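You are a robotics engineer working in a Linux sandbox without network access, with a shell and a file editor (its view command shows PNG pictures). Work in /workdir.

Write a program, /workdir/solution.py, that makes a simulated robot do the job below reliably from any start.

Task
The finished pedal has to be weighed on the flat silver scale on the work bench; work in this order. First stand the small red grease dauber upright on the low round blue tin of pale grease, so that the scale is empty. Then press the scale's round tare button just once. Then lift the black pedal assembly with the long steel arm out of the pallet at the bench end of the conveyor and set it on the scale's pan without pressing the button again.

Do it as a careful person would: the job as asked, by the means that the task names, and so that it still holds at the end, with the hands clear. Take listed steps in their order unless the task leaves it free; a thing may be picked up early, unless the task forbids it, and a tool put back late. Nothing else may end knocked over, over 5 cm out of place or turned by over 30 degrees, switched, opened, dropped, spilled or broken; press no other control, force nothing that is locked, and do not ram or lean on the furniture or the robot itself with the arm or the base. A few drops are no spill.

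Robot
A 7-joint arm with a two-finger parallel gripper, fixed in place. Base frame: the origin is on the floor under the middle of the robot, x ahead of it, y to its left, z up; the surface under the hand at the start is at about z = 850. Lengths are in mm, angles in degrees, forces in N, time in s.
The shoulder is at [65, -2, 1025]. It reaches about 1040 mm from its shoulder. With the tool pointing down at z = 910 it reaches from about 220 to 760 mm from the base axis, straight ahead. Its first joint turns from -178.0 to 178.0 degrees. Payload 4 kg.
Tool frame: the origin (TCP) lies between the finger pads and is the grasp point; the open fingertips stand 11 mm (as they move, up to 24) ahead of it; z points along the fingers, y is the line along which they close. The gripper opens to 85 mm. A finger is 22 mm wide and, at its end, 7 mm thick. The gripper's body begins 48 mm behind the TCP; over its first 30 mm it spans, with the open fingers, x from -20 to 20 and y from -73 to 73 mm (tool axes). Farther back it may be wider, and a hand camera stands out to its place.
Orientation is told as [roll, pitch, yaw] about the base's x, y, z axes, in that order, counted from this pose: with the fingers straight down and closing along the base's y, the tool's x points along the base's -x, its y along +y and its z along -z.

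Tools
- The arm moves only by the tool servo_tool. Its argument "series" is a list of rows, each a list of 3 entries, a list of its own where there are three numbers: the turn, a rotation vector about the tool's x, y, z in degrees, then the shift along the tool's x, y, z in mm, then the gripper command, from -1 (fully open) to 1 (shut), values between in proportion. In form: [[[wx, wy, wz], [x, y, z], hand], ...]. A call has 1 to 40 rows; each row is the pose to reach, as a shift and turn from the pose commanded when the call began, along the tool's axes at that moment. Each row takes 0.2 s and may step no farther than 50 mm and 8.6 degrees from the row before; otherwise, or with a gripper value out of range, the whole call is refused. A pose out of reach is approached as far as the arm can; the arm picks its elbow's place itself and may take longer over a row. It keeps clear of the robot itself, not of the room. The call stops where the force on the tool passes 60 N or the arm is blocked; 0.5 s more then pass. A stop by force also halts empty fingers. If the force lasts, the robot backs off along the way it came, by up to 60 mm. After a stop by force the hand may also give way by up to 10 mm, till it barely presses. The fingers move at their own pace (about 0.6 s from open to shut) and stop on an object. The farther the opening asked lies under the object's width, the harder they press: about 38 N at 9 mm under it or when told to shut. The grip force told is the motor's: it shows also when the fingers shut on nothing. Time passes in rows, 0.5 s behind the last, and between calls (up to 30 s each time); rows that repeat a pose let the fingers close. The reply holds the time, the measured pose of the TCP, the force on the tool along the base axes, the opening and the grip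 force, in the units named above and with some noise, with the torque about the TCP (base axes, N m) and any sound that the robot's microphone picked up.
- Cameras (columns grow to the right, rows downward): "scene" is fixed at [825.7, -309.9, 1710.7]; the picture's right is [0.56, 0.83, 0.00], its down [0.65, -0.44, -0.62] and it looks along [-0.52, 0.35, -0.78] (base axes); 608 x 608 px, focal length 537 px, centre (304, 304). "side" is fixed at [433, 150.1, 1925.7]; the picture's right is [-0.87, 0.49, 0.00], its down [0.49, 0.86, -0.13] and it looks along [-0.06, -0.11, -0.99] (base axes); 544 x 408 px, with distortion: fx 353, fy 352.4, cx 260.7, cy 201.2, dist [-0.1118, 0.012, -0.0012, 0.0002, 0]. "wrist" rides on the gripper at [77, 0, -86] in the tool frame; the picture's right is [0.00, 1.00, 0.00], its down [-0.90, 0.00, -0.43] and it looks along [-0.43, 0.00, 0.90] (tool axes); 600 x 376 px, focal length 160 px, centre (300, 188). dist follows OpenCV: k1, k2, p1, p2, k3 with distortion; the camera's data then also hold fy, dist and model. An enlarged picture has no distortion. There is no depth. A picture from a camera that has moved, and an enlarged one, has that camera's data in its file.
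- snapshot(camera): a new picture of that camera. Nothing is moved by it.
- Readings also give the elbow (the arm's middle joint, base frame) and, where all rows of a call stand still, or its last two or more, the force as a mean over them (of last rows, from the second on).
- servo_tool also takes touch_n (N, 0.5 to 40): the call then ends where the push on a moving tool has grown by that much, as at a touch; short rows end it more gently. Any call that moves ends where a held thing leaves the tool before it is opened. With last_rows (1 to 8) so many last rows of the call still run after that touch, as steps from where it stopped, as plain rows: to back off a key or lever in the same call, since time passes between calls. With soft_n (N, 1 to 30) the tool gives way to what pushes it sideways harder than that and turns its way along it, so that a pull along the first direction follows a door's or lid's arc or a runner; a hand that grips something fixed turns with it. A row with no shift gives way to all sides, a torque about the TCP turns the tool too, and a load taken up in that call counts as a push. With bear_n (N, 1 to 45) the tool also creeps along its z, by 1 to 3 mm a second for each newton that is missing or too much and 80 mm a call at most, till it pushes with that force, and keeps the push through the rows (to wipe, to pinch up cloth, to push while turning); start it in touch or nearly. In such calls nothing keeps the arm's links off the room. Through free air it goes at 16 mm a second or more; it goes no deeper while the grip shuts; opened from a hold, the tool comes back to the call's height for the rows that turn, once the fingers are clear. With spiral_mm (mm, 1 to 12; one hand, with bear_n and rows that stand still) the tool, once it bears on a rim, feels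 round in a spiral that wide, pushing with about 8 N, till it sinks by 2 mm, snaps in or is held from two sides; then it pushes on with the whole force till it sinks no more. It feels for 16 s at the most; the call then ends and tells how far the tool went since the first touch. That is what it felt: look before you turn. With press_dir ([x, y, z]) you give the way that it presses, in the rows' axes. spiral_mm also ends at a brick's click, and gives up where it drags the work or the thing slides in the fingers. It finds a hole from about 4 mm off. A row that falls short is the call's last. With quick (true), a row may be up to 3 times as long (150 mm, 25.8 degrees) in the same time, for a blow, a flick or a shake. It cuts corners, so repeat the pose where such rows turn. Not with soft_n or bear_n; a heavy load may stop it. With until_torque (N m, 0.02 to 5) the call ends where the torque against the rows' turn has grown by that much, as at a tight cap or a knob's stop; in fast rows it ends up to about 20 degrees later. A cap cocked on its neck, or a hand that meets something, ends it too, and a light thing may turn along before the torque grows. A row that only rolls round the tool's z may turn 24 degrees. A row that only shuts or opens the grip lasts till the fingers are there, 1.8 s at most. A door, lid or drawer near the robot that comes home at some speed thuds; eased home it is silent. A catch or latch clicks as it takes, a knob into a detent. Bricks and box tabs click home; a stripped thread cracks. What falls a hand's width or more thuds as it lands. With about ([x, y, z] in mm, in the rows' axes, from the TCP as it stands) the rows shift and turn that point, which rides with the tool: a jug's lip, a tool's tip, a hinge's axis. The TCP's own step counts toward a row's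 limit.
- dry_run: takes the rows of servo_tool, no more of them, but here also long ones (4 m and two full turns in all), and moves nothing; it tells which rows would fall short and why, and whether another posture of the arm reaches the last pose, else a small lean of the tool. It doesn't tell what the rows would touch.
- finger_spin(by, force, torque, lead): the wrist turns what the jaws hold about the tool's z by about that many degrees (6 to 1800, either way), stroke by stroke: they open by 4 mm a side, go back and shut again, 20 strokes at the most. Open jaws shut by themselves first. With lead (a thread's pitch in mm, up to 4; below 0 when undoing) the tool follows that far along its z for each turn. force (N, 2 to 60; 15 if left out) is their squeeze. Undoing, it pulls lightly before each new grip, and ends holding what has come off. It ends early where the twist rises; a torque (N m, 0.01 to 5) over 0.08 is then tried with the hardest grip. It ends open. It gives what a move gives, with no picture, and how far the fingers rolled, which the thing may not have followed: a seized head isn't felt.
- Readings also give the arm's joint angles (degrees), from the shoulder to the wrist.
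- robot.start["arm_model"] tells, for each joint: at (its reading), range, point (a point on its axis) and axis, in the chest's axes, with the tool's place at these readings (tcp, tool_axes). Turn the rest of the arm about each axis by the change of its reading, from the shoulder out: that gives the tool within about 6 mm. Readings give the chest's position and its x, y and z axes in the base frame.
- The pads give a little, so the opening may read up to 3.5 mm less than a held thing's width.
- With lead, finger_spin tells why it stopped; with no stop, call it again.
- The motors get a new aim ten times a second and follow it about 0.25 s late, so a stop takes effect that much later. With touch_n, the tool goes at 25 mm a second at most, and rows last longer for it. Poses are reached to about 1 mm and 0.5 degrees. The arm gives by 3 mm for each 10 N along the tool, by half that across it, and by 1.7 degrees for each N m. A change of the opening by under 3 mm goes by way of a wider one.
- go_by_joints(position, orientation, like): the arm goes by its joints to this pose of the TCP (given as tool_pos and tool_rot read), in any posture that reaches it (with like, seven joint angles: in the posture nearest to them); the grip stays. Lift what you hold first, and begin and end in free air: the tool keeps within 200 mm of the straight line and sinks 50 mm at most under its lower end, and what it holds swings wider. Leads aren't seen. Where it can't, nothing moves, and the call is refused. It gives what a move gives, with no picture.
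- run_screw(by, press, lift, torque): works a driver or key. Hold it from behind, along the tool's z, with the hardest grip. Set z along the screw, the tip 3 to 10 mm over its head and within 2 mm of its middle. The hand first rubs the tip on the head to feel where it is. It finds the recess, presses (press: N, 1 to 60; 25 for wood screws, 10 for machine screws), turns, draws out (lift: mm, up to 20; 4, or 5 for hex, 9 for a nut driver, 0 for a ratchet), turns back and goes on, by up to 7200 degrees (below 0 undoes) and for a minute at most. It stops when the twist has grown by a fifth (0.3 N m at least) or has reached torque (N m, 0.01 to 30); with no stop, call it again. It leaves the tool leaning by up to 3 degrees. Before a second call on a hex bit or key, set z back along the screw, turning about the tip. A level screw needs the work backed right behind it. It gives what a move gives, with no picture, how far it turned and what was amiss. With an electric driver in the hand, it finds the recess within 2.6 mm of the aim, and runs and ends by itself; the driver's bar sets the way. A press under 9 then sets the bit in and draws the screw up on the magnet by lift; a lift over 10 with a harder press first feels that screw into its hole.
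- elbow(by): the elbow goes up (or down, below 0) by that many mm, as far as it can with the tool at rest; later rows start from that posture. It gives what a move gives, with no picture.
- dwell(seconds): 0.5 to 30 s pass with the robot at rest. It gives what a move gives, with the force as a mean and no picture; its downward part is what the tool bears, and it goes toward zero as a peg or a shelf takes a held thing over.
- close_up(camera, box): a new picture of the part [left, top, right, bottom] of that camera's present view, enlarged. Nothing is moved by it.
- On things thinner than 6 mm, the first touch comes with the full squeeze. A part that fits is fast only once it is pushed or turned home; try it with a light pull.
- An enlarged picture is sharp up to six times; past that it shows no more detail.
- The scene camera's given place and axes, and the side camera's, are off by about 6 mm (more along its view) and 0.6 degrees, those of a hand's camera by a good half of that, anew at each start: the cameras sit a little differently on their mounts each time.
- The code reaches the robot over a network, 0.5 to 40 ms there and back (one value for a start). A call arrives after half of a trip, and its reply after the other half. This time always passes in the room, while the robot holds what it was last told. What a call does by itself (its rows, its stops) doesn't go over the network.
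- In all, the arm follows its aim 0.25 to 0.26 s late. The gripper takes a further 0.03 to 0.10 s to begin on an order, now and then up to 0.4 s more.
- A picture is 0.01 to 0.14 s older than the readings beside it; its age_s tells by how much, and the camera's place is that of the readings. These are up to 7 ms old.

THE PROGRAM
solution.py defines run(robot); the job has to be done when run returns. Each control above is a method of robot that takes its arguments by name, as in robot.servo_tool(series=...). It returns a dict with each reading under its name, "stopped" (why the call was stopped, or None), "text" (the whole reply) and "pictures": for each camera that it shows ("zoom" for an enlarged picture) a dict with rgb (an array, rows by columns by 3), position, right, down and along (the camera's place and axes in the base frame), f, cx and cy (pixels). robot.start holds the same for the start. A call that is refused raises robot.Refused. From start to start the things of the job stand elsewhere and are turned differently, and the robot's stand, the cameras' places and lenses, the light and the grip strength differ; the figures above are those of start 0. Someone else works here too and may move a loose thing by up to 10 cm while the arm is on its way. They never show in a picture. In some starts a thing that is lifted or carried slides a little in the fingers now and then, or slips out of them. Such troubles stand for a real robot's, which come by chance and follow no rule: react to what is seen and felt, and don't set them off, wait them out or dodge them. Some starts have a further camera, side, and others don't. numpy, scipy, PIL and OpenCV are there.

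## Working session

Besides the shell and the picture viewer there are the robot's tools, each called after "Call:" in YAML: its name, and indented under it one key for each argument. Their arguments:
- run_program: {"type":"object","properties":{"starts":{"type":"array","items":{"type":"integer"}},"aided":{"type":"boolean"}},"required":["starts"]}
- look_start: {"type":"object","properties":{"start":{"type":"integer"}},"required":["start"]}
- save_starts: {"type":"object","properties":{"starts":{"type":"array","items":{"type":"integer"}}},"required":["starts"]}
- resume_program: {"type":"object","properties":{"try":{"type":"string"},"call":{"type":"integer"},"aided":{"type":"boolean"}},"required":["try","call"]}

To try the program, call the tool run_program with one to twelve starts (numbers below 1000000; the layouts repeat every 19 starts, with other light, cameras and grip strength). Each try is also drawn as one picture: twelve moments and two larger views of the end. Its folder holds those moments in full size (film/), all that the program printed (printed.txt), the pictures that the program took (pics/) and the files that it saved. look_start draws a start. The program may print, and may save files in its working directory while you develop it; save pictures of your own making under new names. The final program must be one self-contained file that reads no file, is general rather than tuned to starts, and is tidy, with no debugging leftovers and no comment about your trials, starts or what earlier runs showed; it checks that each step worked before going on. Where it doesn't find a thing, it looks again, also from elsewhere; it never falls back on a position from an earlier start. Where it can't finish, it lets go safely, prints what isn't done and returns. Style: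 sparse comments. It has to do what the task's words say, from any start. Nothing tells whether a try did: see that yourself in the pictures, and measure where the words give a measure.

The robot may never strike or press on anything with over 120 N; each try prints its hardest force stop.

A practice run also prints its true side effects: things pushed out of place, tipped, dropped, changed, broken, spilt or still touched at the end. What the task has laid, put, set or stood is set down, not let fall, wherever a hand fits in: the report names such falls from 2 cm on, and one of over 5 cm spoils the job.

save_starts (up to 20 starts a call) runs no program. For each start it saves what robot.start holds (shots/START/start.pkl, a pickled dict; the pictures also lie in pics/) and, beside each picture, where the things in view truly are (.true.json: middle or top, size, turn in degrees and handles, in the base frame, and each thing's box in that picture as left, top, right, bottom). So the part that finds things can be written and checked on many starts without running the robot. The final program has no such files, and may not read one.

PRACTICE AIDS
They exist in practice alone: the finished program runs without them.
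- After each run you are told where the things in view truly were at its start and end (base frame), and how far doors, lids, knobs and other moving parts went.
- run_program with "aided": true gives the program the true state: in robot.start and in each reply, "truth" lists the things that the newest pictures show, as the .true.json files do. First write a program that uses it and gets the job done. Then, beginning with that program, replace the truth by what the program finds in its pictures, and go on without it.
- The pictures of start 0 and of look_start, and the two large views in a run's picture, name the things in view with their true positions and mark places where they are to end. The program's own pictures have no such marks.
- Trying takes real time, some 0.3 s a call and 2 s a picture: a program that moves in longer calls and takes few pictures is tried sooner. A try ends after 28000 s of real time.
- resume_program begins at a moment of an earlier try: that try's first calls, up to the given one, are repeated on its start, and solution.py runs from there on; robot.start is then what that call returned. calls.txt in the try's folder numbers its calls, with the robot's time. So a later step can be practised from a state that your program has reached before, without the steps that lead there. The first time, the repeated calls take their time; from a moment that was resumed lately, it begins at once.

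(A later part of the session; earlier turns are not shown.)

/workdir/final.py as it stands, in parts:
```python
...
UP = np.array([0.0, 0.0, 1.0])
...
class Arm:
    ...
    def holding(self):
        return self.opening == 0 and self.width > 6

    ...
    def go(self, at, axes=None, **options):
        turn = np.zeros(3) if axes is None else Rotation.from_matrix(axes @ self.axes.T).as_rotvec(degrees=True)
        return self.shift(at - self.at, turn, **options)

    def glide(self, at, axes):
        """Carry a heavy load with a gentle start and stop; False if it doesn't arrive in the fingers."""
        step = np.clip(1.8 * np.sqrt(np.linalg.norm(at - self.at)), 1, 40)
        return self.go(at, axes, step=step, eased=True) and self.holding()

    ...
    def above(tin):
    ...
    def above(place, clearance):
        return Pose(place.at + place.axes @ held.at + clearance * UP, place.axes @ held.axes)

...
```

```bash
cd /workdir && wc -l final.py && sed -n 1,420p final.py
```

```text
835 final.py
"""Stand the grease dauber on its tin, tare the scale, then set the pedal assembly on the pan."""
import itertools
from collections import namedtuple

import cv2
import numpy as np
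from scipy.ndimage import binary_fill_holes, maximum_filter
from scipy.optimize import minimize
from scipy.spatial.transform import Rotation

UP = np.array([0.0, 0.0, 1.0])
DOWN = np.diag([-1.0, 1.0, -1.0])
SHOULDER = np.array([60.0, 0.0, 1025.0])
UPPER_ARM, FOREARM, WRIST_TO_TCP, REACH, LOADED_RADIUS = 420, 314, 310, 695, 646
BENCH_Z, PAN_Z, BUTTON_Z, TIN_Z, NEST_Z = 850.0, 868.0, 871.0, 874.0, 897.0
BENCH_MIDDLE, PALLET_MIDDLE = np.array([420.0, 500.0, BENCH_Z]), np.array([570.0, -120.0, NEST_Z])

# Places to look from: TCP, yaw, tilt.
BENCH_VIEWS = [((340, 450, 1150), 10, 0), ((480, 450, 1120), 10, 14), ((330, 620, 1080), 35, 16),
               ((280, 380, 1100), 20, 0), ((430, 540, 1030), 25, 6), ((560, 380, 1040), 5, 8)]
PEDAL_VIEWS = [((540, -100, 1170), -90, -25), ((520, -170, 1150), -90, -25), ((500, 0, 1190), -90, -25),
               ((480, -60, 1170), -50, -10), ((520, 230, 1170), -90, -25), ((470, 470, 1150), -90, -25)]

Pose = namedtuple("Pose", "at axes")
Release = namedtuple("Release", "touch deepest opening")
DAUBER_RELEASE, PEDAL_RELEASE = Release(3, BENCH_Z + 20, 56), Release(10, BENCH_Z + 80, 17)


class Unfinished(Exception):
    pass


# Geometry

def gap(a, b):
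    return np.linalg.norm((a - b)[:2])


def heading(v):
    return np.degrees(np.arctan2(v[1], v[0]))


def angle_between(axes, other):
    return np.degrees(Rotation.from_matrix(axes.T @ other).magnitude())


def turned(yaw, pitch=0.0):
    return Rotation.from_euler("ZY", [yaw, pitch], degrees=True).as_matrix()


def tool(yaw, tilt):
    """Tool axes; a positive tilt leans the fingers away from the camera's side, toward the yaw."""
    return turned(yaw, -tilt) @ DOWN


def outward(at, tilt):
    return tool(heading(at - SHOULDER) - 30, tilt)


def stretch(at, axes):
    return np.linalg.norm(at - WRIST_TO_TCP * axes[:, 2] - SHOULDER)


def posture(at, axes):
    """Joint angles for this pose with the elbow up."""
    wrist, length = at - WRIST_TO_TCP * axes[:, 2] - SHOULDER, stretch(at, axes)
    slope = np.degrees(np.arccos(wrist[2] / length))
    at_shoulder, at_wrist = [np.degrees(np.arccos(np.clip((length ** 2 + a ** 2 - b ** 2) / (2 * length * a), -1, 1)))
                             for a, b in ((UPPER_ARM, FOREARM), (FOREARM, UPPER_ARM))]
    hand = turned(heading(wrist), slope + at_wrist).T @ axes
    swing, bend, roll = heading(hand[:, 2]), np.degrees(np.arccos(np.clip(hand[2, 2], -1, 1))), heading(hand[2])
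    return [heading(wrist), slope - at_shoulder, 0, at_shoulder + at_wrist, -swing, bend, roll]


def reachable(at, axes, wrist_bend=110):
    return 280 < stretch(at, axes) < REACH and posture(at, axes)[5] < wrist_bend


def tilt_for(*points):
    return next((t for t in range(0, 40, 2) if all(stretch(p, outward(p, t)) < REACH for p in points)), 40)


def within_reach(at, axes, way=None):
    way = (SHOULDER - at) * [1, 1, 0] if way is None else way
    options = [at + way / np.linalg.norm(way) * k for k in sorted(range(-250, 255, 5), key=abs)]
    return next((p for p in options if reachable(p, axes, wrist_bend=116)), at)


def box(x0, x1, y0, y1, z0, z1):
    return np.array(list(itertools.product((x0, x1), (y0, y1), (z0, z1))), float)


def circle(radius, z=0.0):
    return np.array([[radius * np.cos(a), radius * np.sin(a), z] for a in np.radians(range(0, 360, 10))])


def placed(solids, pose):
    return [solid @ pose.axes.T + pose.at for solid in solids]


def mirrored(solids):
    return solids + [solid * [1, -1, 1] for solid in solids]


# Shapes as convex solids. The pedal's y runs along its steel arm; the scale's origin is its button.

DAUBER_HANDLE = [np.vstack([circle(8, 12), circle(10.7, 16), circle(10.7, 67), circle(8, 70)])]
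DAUBER_FOOT = [np.vstack([circle(18, 0), circle(18, 12)])]
LYING_PITCH, RIGHTING_LEAN = 97, 35
PEDAL_BODY = [box(-76, 55, -7, 90, 0, 8), box(-64, 51, -98, 100, 0, 7), box(40, 75, -97, -20, 0, 9),
              box(-26, -8, -89, 48, 0, 83), box(-26, 44, -75, -46, 0, 114), box(10, 50, -3, 47, 0, 98),
              box(20, 49, -50, 72, 0, 80)]
PEDAL_PAD = [box(-155, -105, 245, 293, 120, 125)]
PEDAL_HALF_BASE, PEDAL_WEIGHT_AT = np.array([76, 100]), np.array([-19, 54, 0])
PEDAL_GRIP, PEDAL_TILT = np.array([-7, 46, 93]), -25
PAN_MIDDLE, PAN_HALF = np.array([55, -104, PAN_Z - BUTTON_Z]), np.array([73, 70])
OPEN_PADS = mirrored([np.vstack([box(-10.5, 10.5, 43, 50.5, -27, 7), box(-6.5, 6.5, 43, 50.5, -27, 11)])])
AROUND_TIPS = mirrored([box(-25, 25, 25, 52, 3, 31)])


def gripper_solids(opening):
    half, tip = opening / 2, 24 - 13 * (opening / 85) ** 2
    return mirrored([box(-13, 14, half - 2, half + 14, tip - 40, tip + 2),
                     box(-16, 14, half - 1, half + 34, tip - 60, tip - 34),
                     box(-20, 20, half / 2, half + 42, -90, tip - 48), box(-30, 24, 0, 38, -100, -56)])


# Pictures

def ramp(values, low, high):
    return np.clip((values - low) / (high - low), 0, 1).astype(np.float32)


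class View:
    """A picture of the wrist camera; free is 1 where the gripper doesn't hide the room."""

    def __init__(self, picture, hand, opening, offset, tint):
        self.rgb = (picture["rgb"] / (255 * tint)).astype(np.float32)
        self.hue, self.sat, self.val = cv2.split(cv2.cvtColor(self.rgb, cv2.COLOR_RGB2HSV))
        self.eye = np.array(picture["position"], float) + hand.axes @ offset
        self.axes = np.array([picture["right"], picture["down"], picture["along"]], float)
        self.focal = picture["f"]
        self.centre = np.array([picture["cx"], picture["cy"]]) - 0.5
        self.free = 1 - self.draw(placed(gripper_solids(opening), hand)).astype(np.float32)

    def pixels(self, points):
        local = (points - self.eye) @ self.axes.T
        return self.centre + self.focal * local[..., :2] / np.maximum(local[..., 2:], 1.0)

    def point(self, pixel, z):
        ray = np.append((pixel - self.centre) / self.focal, 1) @ self.axes
        return self.eye + ray * (z - self.eye[2]) / min(ray[2], -1e-3)

    def pixels_per_mm(self, at):
        return self.focal / max((at - self.eye) @ self.axes[2], 1.0)

    def draw(self, solids):
        mask = np.zeros(self.val.shape, np.uint8)
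        for solid in solids:
            corners = np.round(np.clip(self.pixels(solid), -1e4, 1e4) * 16).astype(np.int32)
            cv2.fillConvexPoly(mask, cv2.convexHull(corners), 1, shift=4)
        return mask

    def sample(self, image, points):
        uv = np.clip(self.pixels(points), -1e4, 1e4).astype(np.float32)
        return cv2.remap(image, uv[..., 0], uv[..., 1], cv2.INTER_LINEAR)

    def colour(self, hue, spread, sat):
        off = np.abs((self.hue - hue + 180) % 360 - 180)
        return ramp(off, spread + 3, spread - 3) * ramp(self.sat, sat - 0.1, sat + 0.1) * ramp(self.val, 0.06, 0.12)

    def red(self):
        return self.colour(0, 14, 0.36)

    def dark(self):
        light = np.percentile(self.val[self.free > 0], 75)
        return ramp(self.val, 0.65 * light, 0.4 * light)

    def cast(self):
        grey = np.median(self.rgb[(self.free > 0) & (self.sat < 0.4) & (self.dark() == 0)], axis=0)
        return grey / grey.mean()


def grid(centre, z, half, step):
    ticks = step * np.arange(-np.ceil(half / step), np.ceil(half / step) + 1)
    return np.stack(np.broadcast_arrays(centre[0] + ticks[None, :], centre[1] + ticks[:, None], z), -1)


def ring(inner, outer, step):
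    radius = np.linalg.norm(grid((0, 0), 0, outer, step), axis=-1)
    return ramp(radius, inner - step / 2, inner + step / 2) * ramp(radius, outer + step / 2, outer - step / 2)


def local_mean(image, valid, kernel):
    """Mean of the visible part under the kernel, and how large that part is."""
    total, seen = [cv2.filter2D(layer, -1, kernel / kernel.sum(), borderType=cv2.BORDER_CONSTANT)
                   for layer in (image * valid, valid)]
    return total / np.maximum(seen, 0.02), seen


def peaks(score, least, size, count):
    found = np.argwhere((score >= least) & (score == maximum_filter(score, size)))
    return sorted(map(tuple, found), key=lambda index: -score[index])[:count]


def fit(evidence, valid, outline, start, steps):
    """How well the mask outline(q) can be made to cover the evidence (0 to 1), and that q."""
    weight = (1 - 2 * evidence) * valid

    def cost(q):
        mask = outline(q)
        return cv2.mean(weight, mask)[0] * cv2.countNonZero(mask)

    q, steps = np.array(start, float), np.array(steps, float)
    for size in (1, -0.5):
        simplex = np.vstack([np.zeros(len(q)), size * np.eye(len(q))])
        q = q + steps * minimize(lambda s: cost(q + s * steps), simplex[0], method="Nelder-Mead",
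                                 options=dict(initial_simplex=simplex, xatol=0.03, fatol=np.inf)).x
    mask = outline(q)
    margin = 2 * int(np.sqrt(mask.sum()) / 12) + 3
    around = cv2.dilate(mask, np.ones((margin, margin))) * valid
    return (evidence * mask * valid).sum() / max((np.maximum(evidence, mask) * around).sum(), 1), q


def best(scored):
    return max(scored, key=lambda entry: entry[0], default=(0, None))


# The arm

class Arm:
    def __init__(self, robot):
        self.robot, self.opening = robot, 85
        self.camera_offset, self.camera_tint = np.zeros(3), np.ones(3)
        self.note(robot.start)

    def note(self, reply):
        self.at = np.array(reply["tool_pos"], float)
        self.axes = Rotation.from_euler("xyz", reply["tool_rot"], degrees=True).as_matrix() @ DOWN
        self.force = np.array(reply.get("mean force", reply["force"]))
        self.torque = np.array(reply["wrist_torque"])
        self.width, self.text = reply["grip_width"], reply["text"]
        return not reply["stopped"]

    def holding(self):
        return self.opening == 0 and self.width > 6

    def shift(self, by=(0, 0, 0), turn=(0, 0, 0), step=40, hold=1, opening=None, eased=False, **options):
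        """Move by a shift and a rotation vector in base axes; False if the move was stopped."""
        self.opening = self.opening if opening is None else opening
        by, turn = self.axes.T @ by, self.axes.T @ turn
        rows = max(np.linalg.norm(by) / step, np.linalg.norm(turn) / 7.5) * (np.pi / 2 if eased else 1)
        rows = int(np.clip(np.ceil(rows), 1, 40 - hold))
        shares = np.minimum(np.arange(1, rows + hold + 1) / rows, 1)
        shares = np.sin(np.pi / 2 * shares) ** 2 if eased else shares
        series = [[(turn * s).tolist(), (by * s).tolist(), 1 - 2 * self.opening / 85] for s in shares]
        return self.note(self.robot.servo_tool(series=series, **options))

    def go(self, at, axes=None, **options):
        turn = np.zeros(3) if axes is None else Rotation.from_matrix(axes @ self.axes.T).as_rotvec(degrees=True)
        return self.shift(at - self.at, turn, **options)

    def glide(self, at, axes):
        """Carry a heavy load with a gentle start and stop; False if it doesn't arrive in the fingers."""
        step = np.clip(1.8 * np.sqrt(np.linalg.norm(at - self.at)), 1, 40)
        return self.go(at, axes, step=step, eased=True) and self.holding()

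    def rise(self, z):
        above = np.array([*self.at[:2], max(z, self.at[2])])
        self.go(within_reach(above, self.axes), opening=0 if self.holding() else 85, hold=3)

    def travel(self, at, axes):
        """Cross at a safe height and by the joints, so that the arm arrives untwisted."""
        self.rise(1140)
        high = within_reach(np.array([*at[:2], max(at[2], 1140)]), axes)
        orientation = Rotation.from_matrix(axes @ DOWN).as_euler("xyz", degrees=True)
        try:
            self.note(self.robot.go_by_joints(position=high.tolist(), orientation=orientation.tolist(),
                                              like=[float(angle) for angle in posture(high, axes)]))
        except self.robot.Refused:
            self.go(high, axes)
        if np.linalg.norm(at - self.at) > 5:
            self.go(at, axes)

    def approach(self, at, axes, opening=85):
        """Go straight if the tool needn't turn far, else by a safe height."""
        if angle_between(axes, self.axes) < 75:
            self.go(at, axes, opening=opening)
        else:
            self.travel(at, axes)

    def let_go(self, release):
        """Lower what is held until the same touch comes twice, then open and draw the fingers clear."""
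        for _ in range(6):
            before = self.at[2]
            if self.holding():
                self.shift(UP * min(release.deepest - before, -4), step=2.5, touch_n=release.touch)
            if before - self.at[2] < 5:
                break
        self.shift(opening=max(self.opening, release.opening), hold=2)
        self.shift(65 * UP, step=15)

    def view(self, reply):
        picture, = reply["pictures"].values()
        return View(picture, Pose(self.at, self.axes), self.width, self.camera_offset, self.camera_tint)

    def look(self):
        return self.view(self.robot.snapshot(camera="wrist"))

    def zoom(self, view, at, half):
        size = np.array(view.val.shape[::-1])
        part = size * np.clip(2 * half * view.pixels_per_mm(at) / size[1], 1 / 6, 1)
        corner = np.clip(view.pixels(at) - part / 2, 0, size - part)
        return self.view(self.robot.close_up(camera="wrist", box=[int(v) for v in (*corner, *(corner + part))]))


def calibrate(arm):
    """Take the camera's colour cast from the bench, and its true place from the open fingertips."""
    for at, yaw, tilt in BENCH_VIEWS[:3]:
        arm.travel(np.array(at, float), tool(yaw, tilt))
        view = arm.look()
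        arm.camera_tint = arm.camera_tint * view.cast()
        close = arm.zoom(view, arm.at + 5 * arm.axes[:, 2], 42)
        pads = lambda q: close.draw(placed(OPEN_PADS, Pose(arm.at - arm.axes @ q, arm.axes)))
        around = close.draw(placed(AROUND_TIPS, Pose(arm.at, arm.axes)))
        overlap, offset = fit(close.dark(), around, pads, [0, 0, 0], [2, 2, 2])
        if overlap > 0.86:
            arm.camera_offset = offset
            return


def search(arm, name, see, near, vantages):
    """Look from here, then from one vantage point after another."""
    found = see(arm, near)
    for at, yaw, tilt in vantages:
        if found is None:
            arm.travel(np.array(at, float), tool(yaw, tilt))
            found = see(arm, near)
    if found is None:
        raise Unfinished(f"the {name} wasn't found")
    return found


def on_bench(at):
    return np.all(np.abs(at - BENCH_MIDDLE)[:2] < [340, 320])


# Finding the dauber

def upright(pose):
    return pose.axes[2, 2] > 0.9


def dauber_pose(q, z):
    """Standing at (x, y), or lying with its handle there and turned by a third value."""
    if len(q) == 2:
        return Pose(np.array([*q, z]), np.eye(3))
    axes = turned(q[2], LYING_PITCH)
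    return Pose(np.array([*q[:2], z + 14]) - 42 * axes[:, 2], axes)


def red_spots(view):
    """Red things of about the dauber's size that are in full view."""
    _, labels, stats, centres = cv2.connectedComponentsWithStats((view.red() > 0.5).astype(np.uint8))
    cut_off = labels[cv2.erode(view.free, np.ones((3, 3)), borderValue=0) == 0]
    for label, area in enumerate(stats[:, cv2.CC_STAT_AREA]):
        if label and area >= 12 and label not in cut_off:
            at = view.point(centres[label], PAN_Z + 30)
            if on_bench(at) and 200 < area / view.pixels_per_mm(at) ** 2 < 4000:
                yield at


def fit_dauber(view, spot, supports):
    """The best fit of the red handle, standing or lying on one of these heights."""
    red, pixel = binary_fill_holes(view.red() > 0.5).astype(np.float32), view.pixels(spot)

    def handle(pose):
        foot_in_front = (view.eye - pose.at) @ pose.axes[:, 2] < 12
        return view.draw(placed(DAUBER_HANDLE, pose)) & ~view.draw(placed(DAUBER_FOOT, pose) * int(foot_in_front))

    def attempt(z, start):
        overlap, q = fit(red, view.free, lambda q: handle(dauber_pose(q, z)), start, [3, 3, 20][:len(start)])
        return overlap, dauber_pose(q, z)

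    def beige_foot(pose):
        foot = view.draw(placed(DAUBER_FOOT, pose)) * (red < 0.1) > 0
        return foot.any() and np.median((view.rgb[foot, 0] - view.rgb[foot, 2]) / (view.val[foot] + 0.05)) > 0.03

    standing = best(attempt(z, view.point(pixel, z + 42)[:2]) for z in supports)
    if standing[0] > 0.9:
        return standing
    lying = [attempt(z, [*view.point(pixel, z + 14)[:2], yaw]) for z in supports for yaw in range(0, 360, 60)]
    return best([standing] + [(overlap - 0.15 + 0.12 * beige_foot(pose), pose) for overlap, pose in lying])


def see_dauber(arm, near, tin):
    view = arm.look()
    for spot in sorted(red_spots(view), key=lambda at: gap(at, near))[:3]:
        on_tin = gap(view.point(view.pixels(spot), TIN_Z + 42), tin) < 35
        overlap, pose = fit_dauber(arm.zoom(view, spot, 60), spot, [TIN_Z] if on_tin else [PAN_Z, BENCH_Z])
        if overlap > 0.72:
            return pose
    return None


def still_there(arm, dauber):
    view = arm.look()
    return cv2.mean(view.red(), view.draw(placed(DAUBER_HANDLE, dauber)))[0] > 0.45


# Finding the tin and the scale

def grease_discs(view, near, half):
    """Yellowish discs of the tin's size, each with the share of its rim that shows as one."""
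    step = max(1, half / 200)
    points = grid(near, TIN_Z, half, step)
    grease, clear = view.colour(42, 24, 0.18), view.free * (1 - view.red())
    flat, valid = view.sample(grease, points), view.sample(clear, points)
    inside, _ = local_mean(flat, valid, ring(22, 39, step))
    outside, seen = local_mean(flat, valid, ring(41, 52, step))
```

```bash
cd /workdir && sed -n 420,830p final.py
```

```text
    outside, seen = local_mean(flat, valid, ring(41, 52, step))
    for index in peaks((inside - outside) * (seen > 0.3), 0.4, 15, 8):
        circles = points[index] + np.array([circle(34), circle(47)])
        shown, (inner, outer) = view.sample(clear, circles).min(0), view.sample(grease, circles)
        if on_bench(points[index]):
            yield 0.5 + np.mean((inner * (1 - outer) - 0.5) * shown), points[index]


def see_tin(arm, near):
    view = arm.look()
    rim, at = best(grease_discs(view, near, 350))
    if rim > 0.6:
        rim, at = best(grease_discs(arm.zoom(view, at, 70), at, 60))
    return at if rim > 0.69 else None


def dark_discs(view, near, half):
    """Dark discs of the button's size, each with its contrast all round."""
    step = max(0.75, half / 200)
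    points = grid(near, BUTTON_Z, half, step)
    light = np.log(view.val + 0.02)
    flat, valid = view.sample(light, points), view.sample(view.free, points)
    inside, seen = local_mean(flat, valid, ring(4, 8.5, step))
    outside, _ = local_mean(flat, valid, ring(9.5, 14, step))
    for index in peaks((outside - inside) * (seen > 0.8), 0.1, 9, 40):
        inner, outer = view.sample(light, points[index] + np.array([circle(7), circle(12)]))
        yield np.percentile(outer - inner, 15), points[index]


def display_beside(view, button):
    """How clearly a greenish display lies beside the button, and at which yaw."""
    patch = grid((0, 0), 0, 36, 2).reshape(-1, 3)
    edge = np.maximum(np.abs(patch[:, 0]) - 30, np.abs(patch[:, 1]) - 12)
    patch, inner = patch[edge < 6.5] + [55, 0, PAN_Z - BUTTON_Z], edge[edge < 6.5] < 0.5
    fan = button + np.array([patch @ turned(yaw).T for yaw in range(360)])
    green = view.sample((view.rgb @ np.float32([-0.5, 1, -0.5])) / (view.val + 0.05), fan)
    shown = view.sample(view.free * ramp(view.sat, 0.45, 0.35), fan)
    display, border = [(green * shown)[:, part].sum(1) / (shown[:, part].sum(1) + 1) for part in (inner, ~inner)]
    contrast = (display - border) * ramp(shown.mean(1), 0.3, 0.6)
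    return contrast.max(), contrast.argmax()


def see_scale(arm, near):
    view = arm.look()
    spots = [(darkness * display_beside(view, at)[0], at) for darkness, at in dark_discs(view, near, 280)
             if darkness > 0.05 and on_bench(at)]
    for _, spot in sorted(spots, key=lambda entry: -entry[0])[:3]:
        close = arm.zoom(view, spot, 95)
        darkness, button = best(dark_discs(close, spot, 20))
        if darkness > 0.2:
            contrast, yaw = display_beside(close, button)
            if contrast > 0.018:
                return Pose(button, turned(yaw))
    return None


def find_scale(arm, near):
    hover = np.array([*near[:2], 1010])
    arm.approach(hover, outward(hover, tilt_for(hover)))
    return search(arm, "scale", see_scale, near, BENCH_VIEWS)


def pan_middle(scale):
    return scale.at + scale.axes @ PAN_MIDDLE


def follow_scale(arm, scale):
    """The scale as it stands now, with the pedal hiding much of it."""
    darkness, button = best(dark_discs(arm.zoom(arm.look(), scale.at, 60), scale.at, 20))
    if darkness > 0.2 and gap(button, scale.at) < 8:
        return scale
    return see_scale(arm, scale.at) or scale


# Finding the pedal

def dark_oblongs(view, near, half):
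    """Rough (x, y, yaw) of dark patches shaped like the pedal's base."""
    points = grid(near, NEST_Z + 15, half + 130, 5)
    dark, valid = view.sample(view.dark(), points), view.sample(view.free, points)
    yaws, scores = range(0, 180, 15), []
    for yaw in yaws:
        local = np.abs(grid((0, 0), 0, 180, 5) @ turned(yaw))
        edge = np.maximum(local[..., 0] - 68, local[..., 1] - 100)
        inside, seen = local_mean(dark, valid, np.float32(edge < 0))
        sides = [local_mean(dark, valid, np.float32((edge > 10) & (edge < 40) & (side > 0)))[0]
                 for side in np.multiply.outer([1, -1], (grid((0, 0), 0, 180, 5) @ turned(yaw))[..., 0])]
        scores.append((inside - np.maximum(*sides)) * ramp(seen, 0.3, 0.6))
    scores = np.array(scores)
    off_robot = np.linalg.norm((points - SHOULDER)[..., :2], axis=-1) > 350
    for row, column in peaks(scores.max(0) * off_robot, 0.25, 15, 3):
        yield np.array([*points[row, column, :2], yaws[scores[:, row, column].argmax()]])


def see_pedal(arm, near):
    """The upright pedal by its black outline; the foot pad tells its front from its back."""
    view = arm.look()
    dark, valid = view.dark(), view.free * (1 - view.colour(228, 15, 0.5))

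    def attempt(z, start):
        pose = lambda q: Pose(np.array([*q[:2], z]), turned(q[2]))
        overlap, q = fit(dark, valid, lambda q: view.draw(placed(shape, pose(q))), start, [8, 8, 5])
        pad = cv2.mean(dark * valid, view.draw(placed(PEDAL_PAD, pose(q))))[0]
        return overlap * (pad > 0.3) - 0.04 * (z < max(supports)), pose(q)

    for guess in dark_oblongs(view, near, 250):
        shape, supports = PEDAL_BODY, [NEST_Z, PAN_Z]
        if on_bench(np.append(guess[:2], 0)):
            shape, supports = PEDAL_BODY + PEDAL_PAD, [PAN_Z, BENCH_Z]
        overlap, pose = best(attempt(z, guess + [0, 0, turn]) for z in supports for turn in (0, 180))
        if overlap > 0.68:
            return pose
    return None


def sunk_by(arm, pedal, gripped):
    """How far the pedal has slid down in the fingers since the view taken when it was gripped."""
    strip = pedal.at + grid((5, 70), 70, 63, 0.5)[90:-90] @ pedal.axes.T
    before, dark = gripped.sample(gripped.dark(), strip[6:-6, 6:-6]), arm.look().dark()
    return np.argmax([cv2.matchTemplate(gripped.sample(dark, strip - drop * UP), before, cv2.TM_CCOEFF_NORMED).max()
                      for drop in range(22)])


# Step 1: the dauber

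def standing_grip(dauber, tin):
    tilt = tilt_for(dauber.at + 135 * UP, tin + 120 * UP)
    return Pose(dauber.at + 55 * UP, outward(dauber.at, tilt))


def lying_grip(dauber):
    """Across the handle's middle, as steeply as the reach allows, with the camera on the far side."""
    middle = dauber.at + 42 * dauber.axes[:, 2]
    tilt = tilt_for(middle + 30 * UP)
    z = outward(middle, tilt)[:, 2]
    y = np.cross(z, dauber.axes[:, 2] * np.sign(dauber.axes[:, 2] @ (middle - SHOULDER)))
    y /= np.linalg.norm(y)
    return Pose(middle - (11 + tilt / 5) * z, np.column_stack([np.cross(y, z), y, z]))


def righting_grip(dauber):
    along = dauber.axes[:, 2]
    return Pose(dauber.at + 55 * along + 14 * UP, tool(heading(-along), RIGHTING_LEAN))


def take_dauber(arm, dauber, tin, grip_for):
    """Bring the open fingers round the dauber, looking on the way, and shut them. None if it has moved."""
    grip = grip_for(dauber)
    hover = within_reach(grip.at - 110 * grip.axes[:, 2], grip.axes)
    if upright(dauber):
        arm.approach(hover, grip.axes, opening=56)
    else:
        arm.travel(hover, grip.axes)
    for back in (50, 0):
        seen = see_dauber(arm, dauber.at, tin)
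        if seen is None or upright(seen) != upright(dauber):
            return None
        if gap(seen.at, dauber.at) > 20 or angle_between(grip_for(seen).axes, grip.axes) > 25:
            return None
        dauber, grip = seen, grip_for(seen)
        target = grip.at - back * grip.axes[:, 2]
        if upright(dauber):
            arm.go(target, grip.axes, step=15, opening=56)
        else:
            arm.go(target, grip.axes, step=5, opening=36, touch_n=10)
    if upright(dauber) and not still_there(arm, dauber):
        return None
    arm.shift(opening=0, hold=3)
    return dauber if arm.holding() else None


def carry_to_tin(arm, dauber, tin):
    """Bring the held dauber upright over the tin, unless it is lost on the way."""
    foot, grip_axes = arm.axes.T @ (dauber.at - arm.at), standing_grip(dauber, tin).axes

    def above(tin):
        if upright(dauber):
            sweep = heading(tin - SHOULDER) - heading(dauber.at - SHOULDER)
            options = [turned(sweep - turn) @ grip_axes for turn in (0, 30, 60, 90)]
        else:  # A hand that lies this flat has room only along the bench.
            options = [tool(-turn, RIGHTING_LEAN - LYING_PITCH) for turn in range(0, 100, 5)]
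        axes = next((a for a in options if reachable(tin + 24 * UP - a @ foot, a)), options[0])
        return tin + 24 * UP - axes @ foot, axes

    arm.shift(UP * max(above(tin)[0][2] - arm.at[2], 20), step=10)
    for _ in range(4):
        if not arm.holding() or not arm.go(*above(tin), step=20, hold=2) or not upright(dauber):
            return
        seen = see_tin(arm, tin)
        if seen is None:
            seen = search(arm, "tin", see_tin, tin, BENCH_VIEWS)
            arm.travel(*above(seen))
        tin, moved = seen, gap(seen, tin)
        if moved < 6:
            return


def lay_on_pan(arm, dauber, pan):
    """Bring the held, lying dauber over the flat pan, its top turned toward the robot as far as the arm allows."""
    along = dauber.axes[:, 2]
    underside = arm.axes.T @ (dauber.at + 42 * along - 14 * UP - arm.at)
    spot = pan + 24 * UP + 20 * turned(heading(SHOULDER - pan))[:, 0]
    ideal = heading(SHOULDER - pan) - 30 - heading(along)
    options = [turned(ideal + off) @ arm.axes for off in sorted(range(-180, 180, 20), key=abs)]
    axes = next((a for a in options if reachable(spot - a @ underside, a)), options[0])
    arm.shift(30 * UP, step=10)
    if arm.holding():
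        arm.travel(spot - axes @ underside, axes)


def stand_dauber(arm):
    """Returns where the dauber stood at first, which is on the scale. One that has fallen is righted on the pan."""
    tin = search(arm, "tin", see_tin, BENCH_MIDDLE, BENCH_VIEWS)
    see = lambda arm, near: see_dauber(arm, near, tin)
    dauber = search(arm, "dauber", see, BENCH_MIDDLE, BENCH_VIEWS)
    origin, pan = dauber.at, None
    for _ in range(10):
        grip_for = lambda dauber: standing_grip(dauber, tin)
        if not upright(dauber):
            pan = pan_middle(find_scale(arm, origin)) if pan is None else pan
            ready = gap(dauber.at, pan) < 55 and reachable(*righting_grip(dauber), wrist_bend=70)
            grip_for = righting_grip if ready else lying_grip
        taken = take_dauber(arm, dauber, tin, grip_for)
        if taken is None:
            arm.let_go(DAUBER_RELEASE)
        elif grip_for is lying_grip:
            lay_on_pan(arm, taken, pan)
            arm.let_go(DAUBER_RELEASE)
        else:
            carry_to_tin(arm, taken, tin)
            arm.let_go(DAUBER_RELEASE)
            tin = search(arm, "tin", see_tin, tin, BENCH_VIEWS)
        dauber = search(arm, "dauber", see, arm.at, BENCH_VIEWS)
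        if upright(dauber) and gap(dauber.at, tin) < 22:
            return origin
    raise Unfinished("the dauber couldn't be stood on the tin")


# Step 2: the tare button

def press_tare(arm, near):
    """Returns the scale's pose. The button is pressed anew only if it didn't click."""
    scale = find_scale(arm, near)
    for _ in range(5):
        tilt = tilt_for(scale.at + 60 * UP)
        axes = outward(scale.at, tilt)
        lowest_tip = axes @ [min(0.8 * tilt, 8), 0, 23]
        arm.go(within_reach(scale.at + 90 * UP - lowest_tip, axes), axes, opening=85)
        expected, scale = scale, search(arm, "scale", see_scale, scale.at, BENCH_VIEWS)
        if gap(scale.at, expected.at) > 10 or gap(arm.at, scale.at) > 70:
            continue
        arm.go(scale.at + 35 * UP - lowest_tip, axes, step=20, opening=0, hold=2)
        arm.go(scale.at + 12 * UP - lowest_tip, axes, step=10)
        arm.shift(-22 * UP, step=1.5, touch_n=10)
        heard = arm.text
        arm.shift(70 * UP, step=20)
        if "click" in heard + arm.text:
            return scale
    raise Unfinished("the tare button didn't click")


# Step 3: the pedal

def pedal_tool(axes):
    return axes @ tool(-90, PEDAL_TILT)


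def grasp_pedal(arm, pedal):
    """Pinch the steel arm's edge to centre the hand on it, then slide down to grip above the centre of weight.
    Returns the force on the unloaded hand, or None."""
    axes, grip = pedal_tool(pedal.axes), pedal.at + pedal.axes @ PEDAL_GRIP
    entry = grip + pedal.axes @ [0, 20, 20]
    arm.go(entry + 40 * UP, axes, step=25, opening=36, hold=2)
    unloaded = arm.force
    if not arm.go(entry, axes, step=5, touch_n=8):  # It may be perched on the nest's pins.
        arm.shift(8 * UP)
        grip[2] += arm.at[2] - entry[2]
    arm.shift(opening=0, hold=7, soft_n=1)
    if not 9 < arm.width < 17:
        return None
    side, axes = pedal.axes[:, 0], arm.axes
    grip += side * (side @ (arm.at - grip))
    arm.shift(opening=16, hold=2)
    arm.go(grip + 20 * UP, axes, step=5, touch_n=10)
    arm.go(grip, axes, step=3, touch_n=10)
    arm.shift(opening=0, hold=7, soft_n=1)
    return unloaded if 9 < arm.width < 17 and gap(arm.at, grip) < 8 and arm.at[2] < grip[2] + 15 else None


def tip_loose(arm, pedal):
    """Tip a pedal that is wedged on its front pin over to the other side until the pin lets go."""
    side, turn, push = pedal.axes @ [3.5, -0.7, 0], pedal.axes @ [0, 1.5, 0], 0
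    for steps in range(1, 7):
        arm.shift(side + UP, turn, step=2, hold=2)
        before, push = push, -arm.force @ pedal.axes[:, 0]
        if not before - 8 < push < 34:
            break
    arm.shift(-steps * side, -steps * turn, step=4, hold=2)


def draw_off_pins(arm, pedal, unloaded):
    """Take the weight and rise in small steps, yielding sideways so that the nest's pins don't bind."""
    low, binds = arm.at[2], 0
    arm.shift(pedal.axes @ [0.5, 0, 7], pedal.axes @ [0, 0.9, 0], step=2, hold=3)
    for _ in range(20):
        if not arm.holding() or arm.at[2] - low > 17:
            return arm.holding()
        force, torque = pedal.axes.T @ (arm.force - unloaded), pedal.axes.T @ arm.torque
        give = pedal.axes @ (force * [0.4, 0.3, 0])
        if force[2] > -16:
            arm.shift(give + 4 * UP, step=2.5, hold=2)
            continue
        twist, binds = [0, np.clip(3 * (torque[1] + 0.17), -0.7, 0.7), 1.7 * torque[2]], binds + 1
        arm.shift(give - 2 * UP, pedal.axes @ twist, hold=3)
        if binds == 3:
            tip_loose(arm, pedal)
    return False


def lift_pedal(arm, pedal, unloaded, legs):
    """True if the pedal is up in a sound grip. One that has slid far is brought back down for a new grip."""
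    gripped, way = arm.look(), []
    lifted = draw_off_pins(arm, pedal, unloaded)
    while lifted and (sunk := sunk_by(arm, pedal, gripped)) < 8:
        if len(way) == len(legs):
            return True
        way.append(Pose(arm.at, arm.axes))
        lifted = arm.go(*legs[len(way) - 1], step=28) and arm.holding()
    for at, axes in reversed(way):
        if arm.holding():
            arm.go(at + sunk * UP, axes, step=20)
    return False


def pan_margins(pedal, scale):
    """How far the pedal's middle and weight lie inside the pan, and its base clear of the button."""
    inside = min(np.min(PAN_HALF - np.abs(scale.axes.T @ (point - scale.at) - PAN_MIDDLE)[:2])
                 for point in (pedal.at, pedal.at + pedal.axes @ PEDAL_WEIGHT_AT))
    return inside, np.max(np.abs(pedal.axes.T @ (scale.at - pedal.at))[:2] - PEDAL_HALF_BASE) - 9


def place_on_pan(pedal, scale):
    """The most central place that spares the button and where the shoulder can still bear the load."""
    quarters = round(heading(scale.axes.T @ pedal.axes[:, 0]) / 90)
    axes = scale.axes @ turned(90 * quarters)
    pan = pan_middle(scale)
    load = axes @ PEDAL_GRIP - WRIST_TO_TCP / 2 * pedal_tool(axes)[:, 2]

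    def cost(at):
        inside, clear = pan_margins(Pose(at, axes), scale)
        strain = gap(at + load, SHOULDER) - LOADED_RADIUS
        return gap(at, pan) + 10 * sum(max(fault, 0) for fault in (20 - inside, 16 - clear, strain))

    return Pose(min(grid(pan, PAN_Z, 51, 3).reshape(-1, 3), key=cost), axes)


def carry_to_pan(arm, pedal, scale, unloaded):
    """Lift the gripped pedal over the pallet's posts and bring it low over the pan, unless the grip fails."""
    held = Pose(pedal.axes.T @ (arm.at - pedal.at), pedal.axes.T @ arm.axes)

    def above(place, clearance):
        return Pose(place.at + place.axes @ held.at + clearance * UP, place.axes @ held.axes)

    place = place_on_pan(pedal, scale)
    hover = above(place, 105)
    up, across = [above(pedal, 70)], [hover]
    if gap(pedal.at, place.at) > 200:
        high = within_reach(*above(pedal, NEST_Z + 150 - pedal.at[2]), way=pedal.axes[:, 0])
        past = np.array([*(hover.at + 150 * (high - hover.at) / gap(high, hover.at))[:2], high[2]])
        up.append(Pose(high, arm.axes))
        across.insert(0, Pose(within_reach(past, hover.axes), hover.axes))
    if not (lift_pedal(arm, pedal, unloaded, up) and all(arm.go(*leg, step=28) and arm.holding() for leg in across)):
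        return
    seen = follow_scale(arm, scale)
    if seen is not scale:
        place = place_on_pan(pedal, seen)
        arm.go(*above(place, 105), step=20)
    arm.go(*above(place, 36), step=20)


def weigh_pedal(arm, scale):
    arm.travel(np.array(PEDAL_VIEWS[0][0], float), tool(*PEDAL_VIEWS[0][1:]))
    pedal = search(arm, "pedal", see_pedal, PALLET_MIDDLE, PEDAL_VIEWS[1:])
    for _ in range(10):
        axes = pedal_tool(pedal.axes)
        arm.go(within_reach(pedal.at + pedal.axes @ [-7, 45, 220], axes), axes)
        seen = see_pedal(arm, pedal.at)
        if seen is not None and gap(seen.at, pedal.at) < 40:
            pedal = seen
            unloaded = grasp_pedal(arm, pedal)
            if unloaded is not None:
                carry_to_pan(arm, pedal, scale, unloaded)
            arm.let_go(PEDAL_RELEASE)
        arm.rise(1110)
        pedal = search(arm, "pedal", see_pedal, arm.at, PEDAL_VIEWS)
        if on_bench(pedal.at):
            scale = follow_scale(arm, scale)
            inside, clear = pan_margins(pedal, scale)
            if inside > 5 and clear > 0:
                return
    raise Unfinished("the pedal couldn't be set on the pan")


def run(robot):
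    arm = Arm(robot)
    to_do = ["stand the dauber on the tin", "press the tare button", "set the pedal on the pan"]
    try:
        calibrate(arm)
        near_scale = stand_dauber(arm)
        to_do.pop(0)
        scale = press_tare(arm, near_scale)
```

```bash
cd /workdir && sed -n 826,840p final.py; cat harness.py; cat rs.py; ls
```

```text
    try:
        calibrate(arm)
        near_scale = stand_dauber(arm)
        to_do.pop(0)
        scale = press_tare(arm, near_scale)
        to_do.pop(0)
        weigh_pedal(arm, scale)
    except (Unfinished, robot.Refused) as trouble:
        print(f"Not done: {', '.join(to_do)} ({trouble}).")
        arm.let_go(PEDAL_RELEASE if len(to_do) == 1 else DAUBER_RELEASE)


import pickle, sys, time
np.set_printoptions(precision=1, suppress=True, linewidth=220)
_run = run
def run(robot):
    L = open('log.txt', 'w', buffering=1); data = []; K = {'r': robot.start}; G = globals()
    names = dict(see_dauber='grease dauber', see_tin='grease tin', see_scale='parts scale tare button', see_pedal='pedal assembly')
    def who():
        f = sys._getframe(2); s = []
        while f:
            if f.f_code.co_name not in ('shift', 'go', 'call', 'run', '<lambda>', '<module>', 'w', 'look', 'zoom', 'view'): s.append(f.f_code.co_name)
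            if f.f_code.co_name == 'run': break
            f = f.f_back
        return '<'.join(s[:2])
    class Proxy:
        start = robot.start; Refused = robot.Refused
        def __getattr__(self, name):
            def call(**kw):
                if 'SABOTAGE' in G: kw = G['SABOTAGE'](robot, name, who(), kw) or kw
                r = getattr(robot, name)(**kw)
                T = {t['name']: t for t in r.get('truth') or []}
                for n in names.values():
                    if n in T: K[n] = T[n]
                if name in ('snapshot', 'close_up'):
                    data.append(dict(name=who(), pic=list(r['pictures'].values())[0], truth=r.get('truth'), p=np.array(K['r']['tool_pos']), w=K['r']['grip_width'],
                                     R=Rotation.from_euler('xyz', K['r']['tool_rot'], degrees=True).as_matrix() @ DOWN))
                else:
                    K['r'] = r
                    odd = [l[:48] for l in r['text'].split('\n') if l.startswith(('heard', 'stopped', 'out of'))]
                    rel = [(np.array(T[n]['centre']) - r['tool_pos'], T[n].get('tilt')) for n in ('grease dauber', 'pedal assembly') if n in T and 6 < r['grip_width'] < 26 and np.linalg.norm(np.array(T[n]['centre']) - r['tool_pos']) < 120]
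                    print(who(), r['t'], np.array(r['tool_pos']), np.array(r.get('mean force', r['force'])), r['wrist_torque'], r['grip_width'], odd or '', 'J%s' % [round(j) for j in r['joint angles']] if name == 'go_by_joints' or odd else '', *('REL %s %s' % x for x in rel), file=L)
                return r
            return call
    def wrap(n):
        f = G[n]
        def w(*a):
            t0 = time.process_time(); r = f(*a); t = K.get(names[n])
            at = None if r is None else r.at if isinstance(r, Pose) else r
            print('   ', n, len(data), at, '' if not isinstance(r, Pose) else 'yaw %.1f up %.2f' % (heading(r.axes[:, 0]), r.axes[2, 2]),
                  'ERR %s' % (at - t['centre'])[:2] if t and at is not None else t and t['centre'], '%.1fs' % (time.process_time() - t0), file=L)
            return r
        G[n] = w
    for n in names: wrap(n)
    _best = G['best']
    def best_(s):
        r = _best(s); n = sys._getframe(1).f_code.co_name
        print('       best', n, round(float(r[0]), 2), file=L); return r
    G['best'] = best_
    _sunk = G['sunk_by']
    def sunk_(*a):
        t0 = time.process_time(); r = _sunk(*a); print('SUNK', r, '%.2fs' % (time.process_time() - t0), file=L); return r
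    G['sunk_by'] = sunk_
    _cal = G['calibrate']
    def cal(arm):
        _cal(arm); print('CAL', arm.camera_offset, arm.camera_tint * 100, file=L); data[0]['offset'] = arm.camera_offset
    G['calibrate'] = cal
    try: _run(Proxy())
    finally: pickle.dump(data, open('data.pkl', 'wb'))
import sys,glob,re
for d in sorted(glob.glob(f'runs/{sys.argv[1]}_*')):
    L=open(d+'/log.txt').read().split('\n')
    print('==',d,open(d+'/printed.txt').read().strip()[:200])
    o=[];prev=None
    for i,l in enumerate(L):
        w=l.split()
        if not w: continue
        if w[0]=='CAL': o.append(l[:l.index(']')+1])
        elif w[0]=='SUNK': o.append('S'+w[1])
        elif w[0].startswith('see_'):
            sc=L[i-1].split()[-1] if 'best' in L[i-1] else ''
            m=re.search(r'ERR \[(.*?)\]',l)
            e=','.join('%.0f'%float(x) for x in m.group(1).split()) if m else 'NONE' if 'None' in l else '?'
            o.append(f"{w[0][4]}{sc}({e})")
        elif w[0]=='best' and w[1]=='follow_scale': o.append('f'+w[2])
        elif w[0]!='best':
            if re.search('left the|blocked|out of|thud|passed|crack',l): o.append('\n  !!'+l[:170]+'\n')
            m=re.search(r'REL \[(.*?)\] (\S+)',l)
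            if m and w[0].startswith(('draw','carry','lift')):
                r=[float(x) for x in m.group(1).split()]
                if prev and prev[0]==('tin' in w[0]) and max(abs(a-b) for a,b in zip(r,prev[1]))>2.5: o.append(f"[slide {w[0][:9]} t={w[1]} {[round(x) for x in r]} tilt {m.group(2)}]")
                prev=('tin' in w[0],r)
    print(' '.join(o), 'draws',sum(l.startswith('draw') for l in L))
aided.py
aided2.py
aided3.py
avg.py
base.py
base2.py
cols.py
core.py
dev.py
exp.py
exp2.py
exp3.py
exp4.py
exp5.py
exp6.py
exp7.py
exp8.py
exp9.py
final.py
final_v1.py
final_v2.py
fitmodel.py
g.py
harness.py
lg.py
mont.py
off.pkl
pics
pl.sh
rs.py
runs
sab1.py
shots
sl.py
solution.py
start0
summ.py
t.py
t2.py
t3.py
tq.py
tri.py
true_off.pkl
v
vd.py
```

```bash
cd /workdir && cp final.py final_v3.py && python - <<'E'
s=open('final.py').read()
for a,b in [("lifted = arm.go(*legs[len(way) - 1], step=28) and arm.holding()","lifted = arm.glide(*legs[len(way) - 1])"),
("arm.go(at + sunk * UP, axes, step=20)","arm.glide(at + sunk * UP, axes)"),
("all(arm.go(*leg, step=28) and arm.holding() for leg in across)","all(arm.glide(*leg) for leg in across)"),
("        arm.go(*above(place, 105), step=20)\n    arm.go(*above(place, 36), step=20)","        arm.glide(*above(place, 105))\n    if arm.holding():\n        arm.glide(*above(place, 36))")]:
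    assert s.count(a)==1,a
    s=s.replace(a,b)
open('final.py','w').write(s)
E
python -m pyflakes final.py 2>&1 | head; awk 'length>120' final.py | head; cp final.py solution.py; python -c "import solution"
```

```text
python3.13: No module named pyflakes
```

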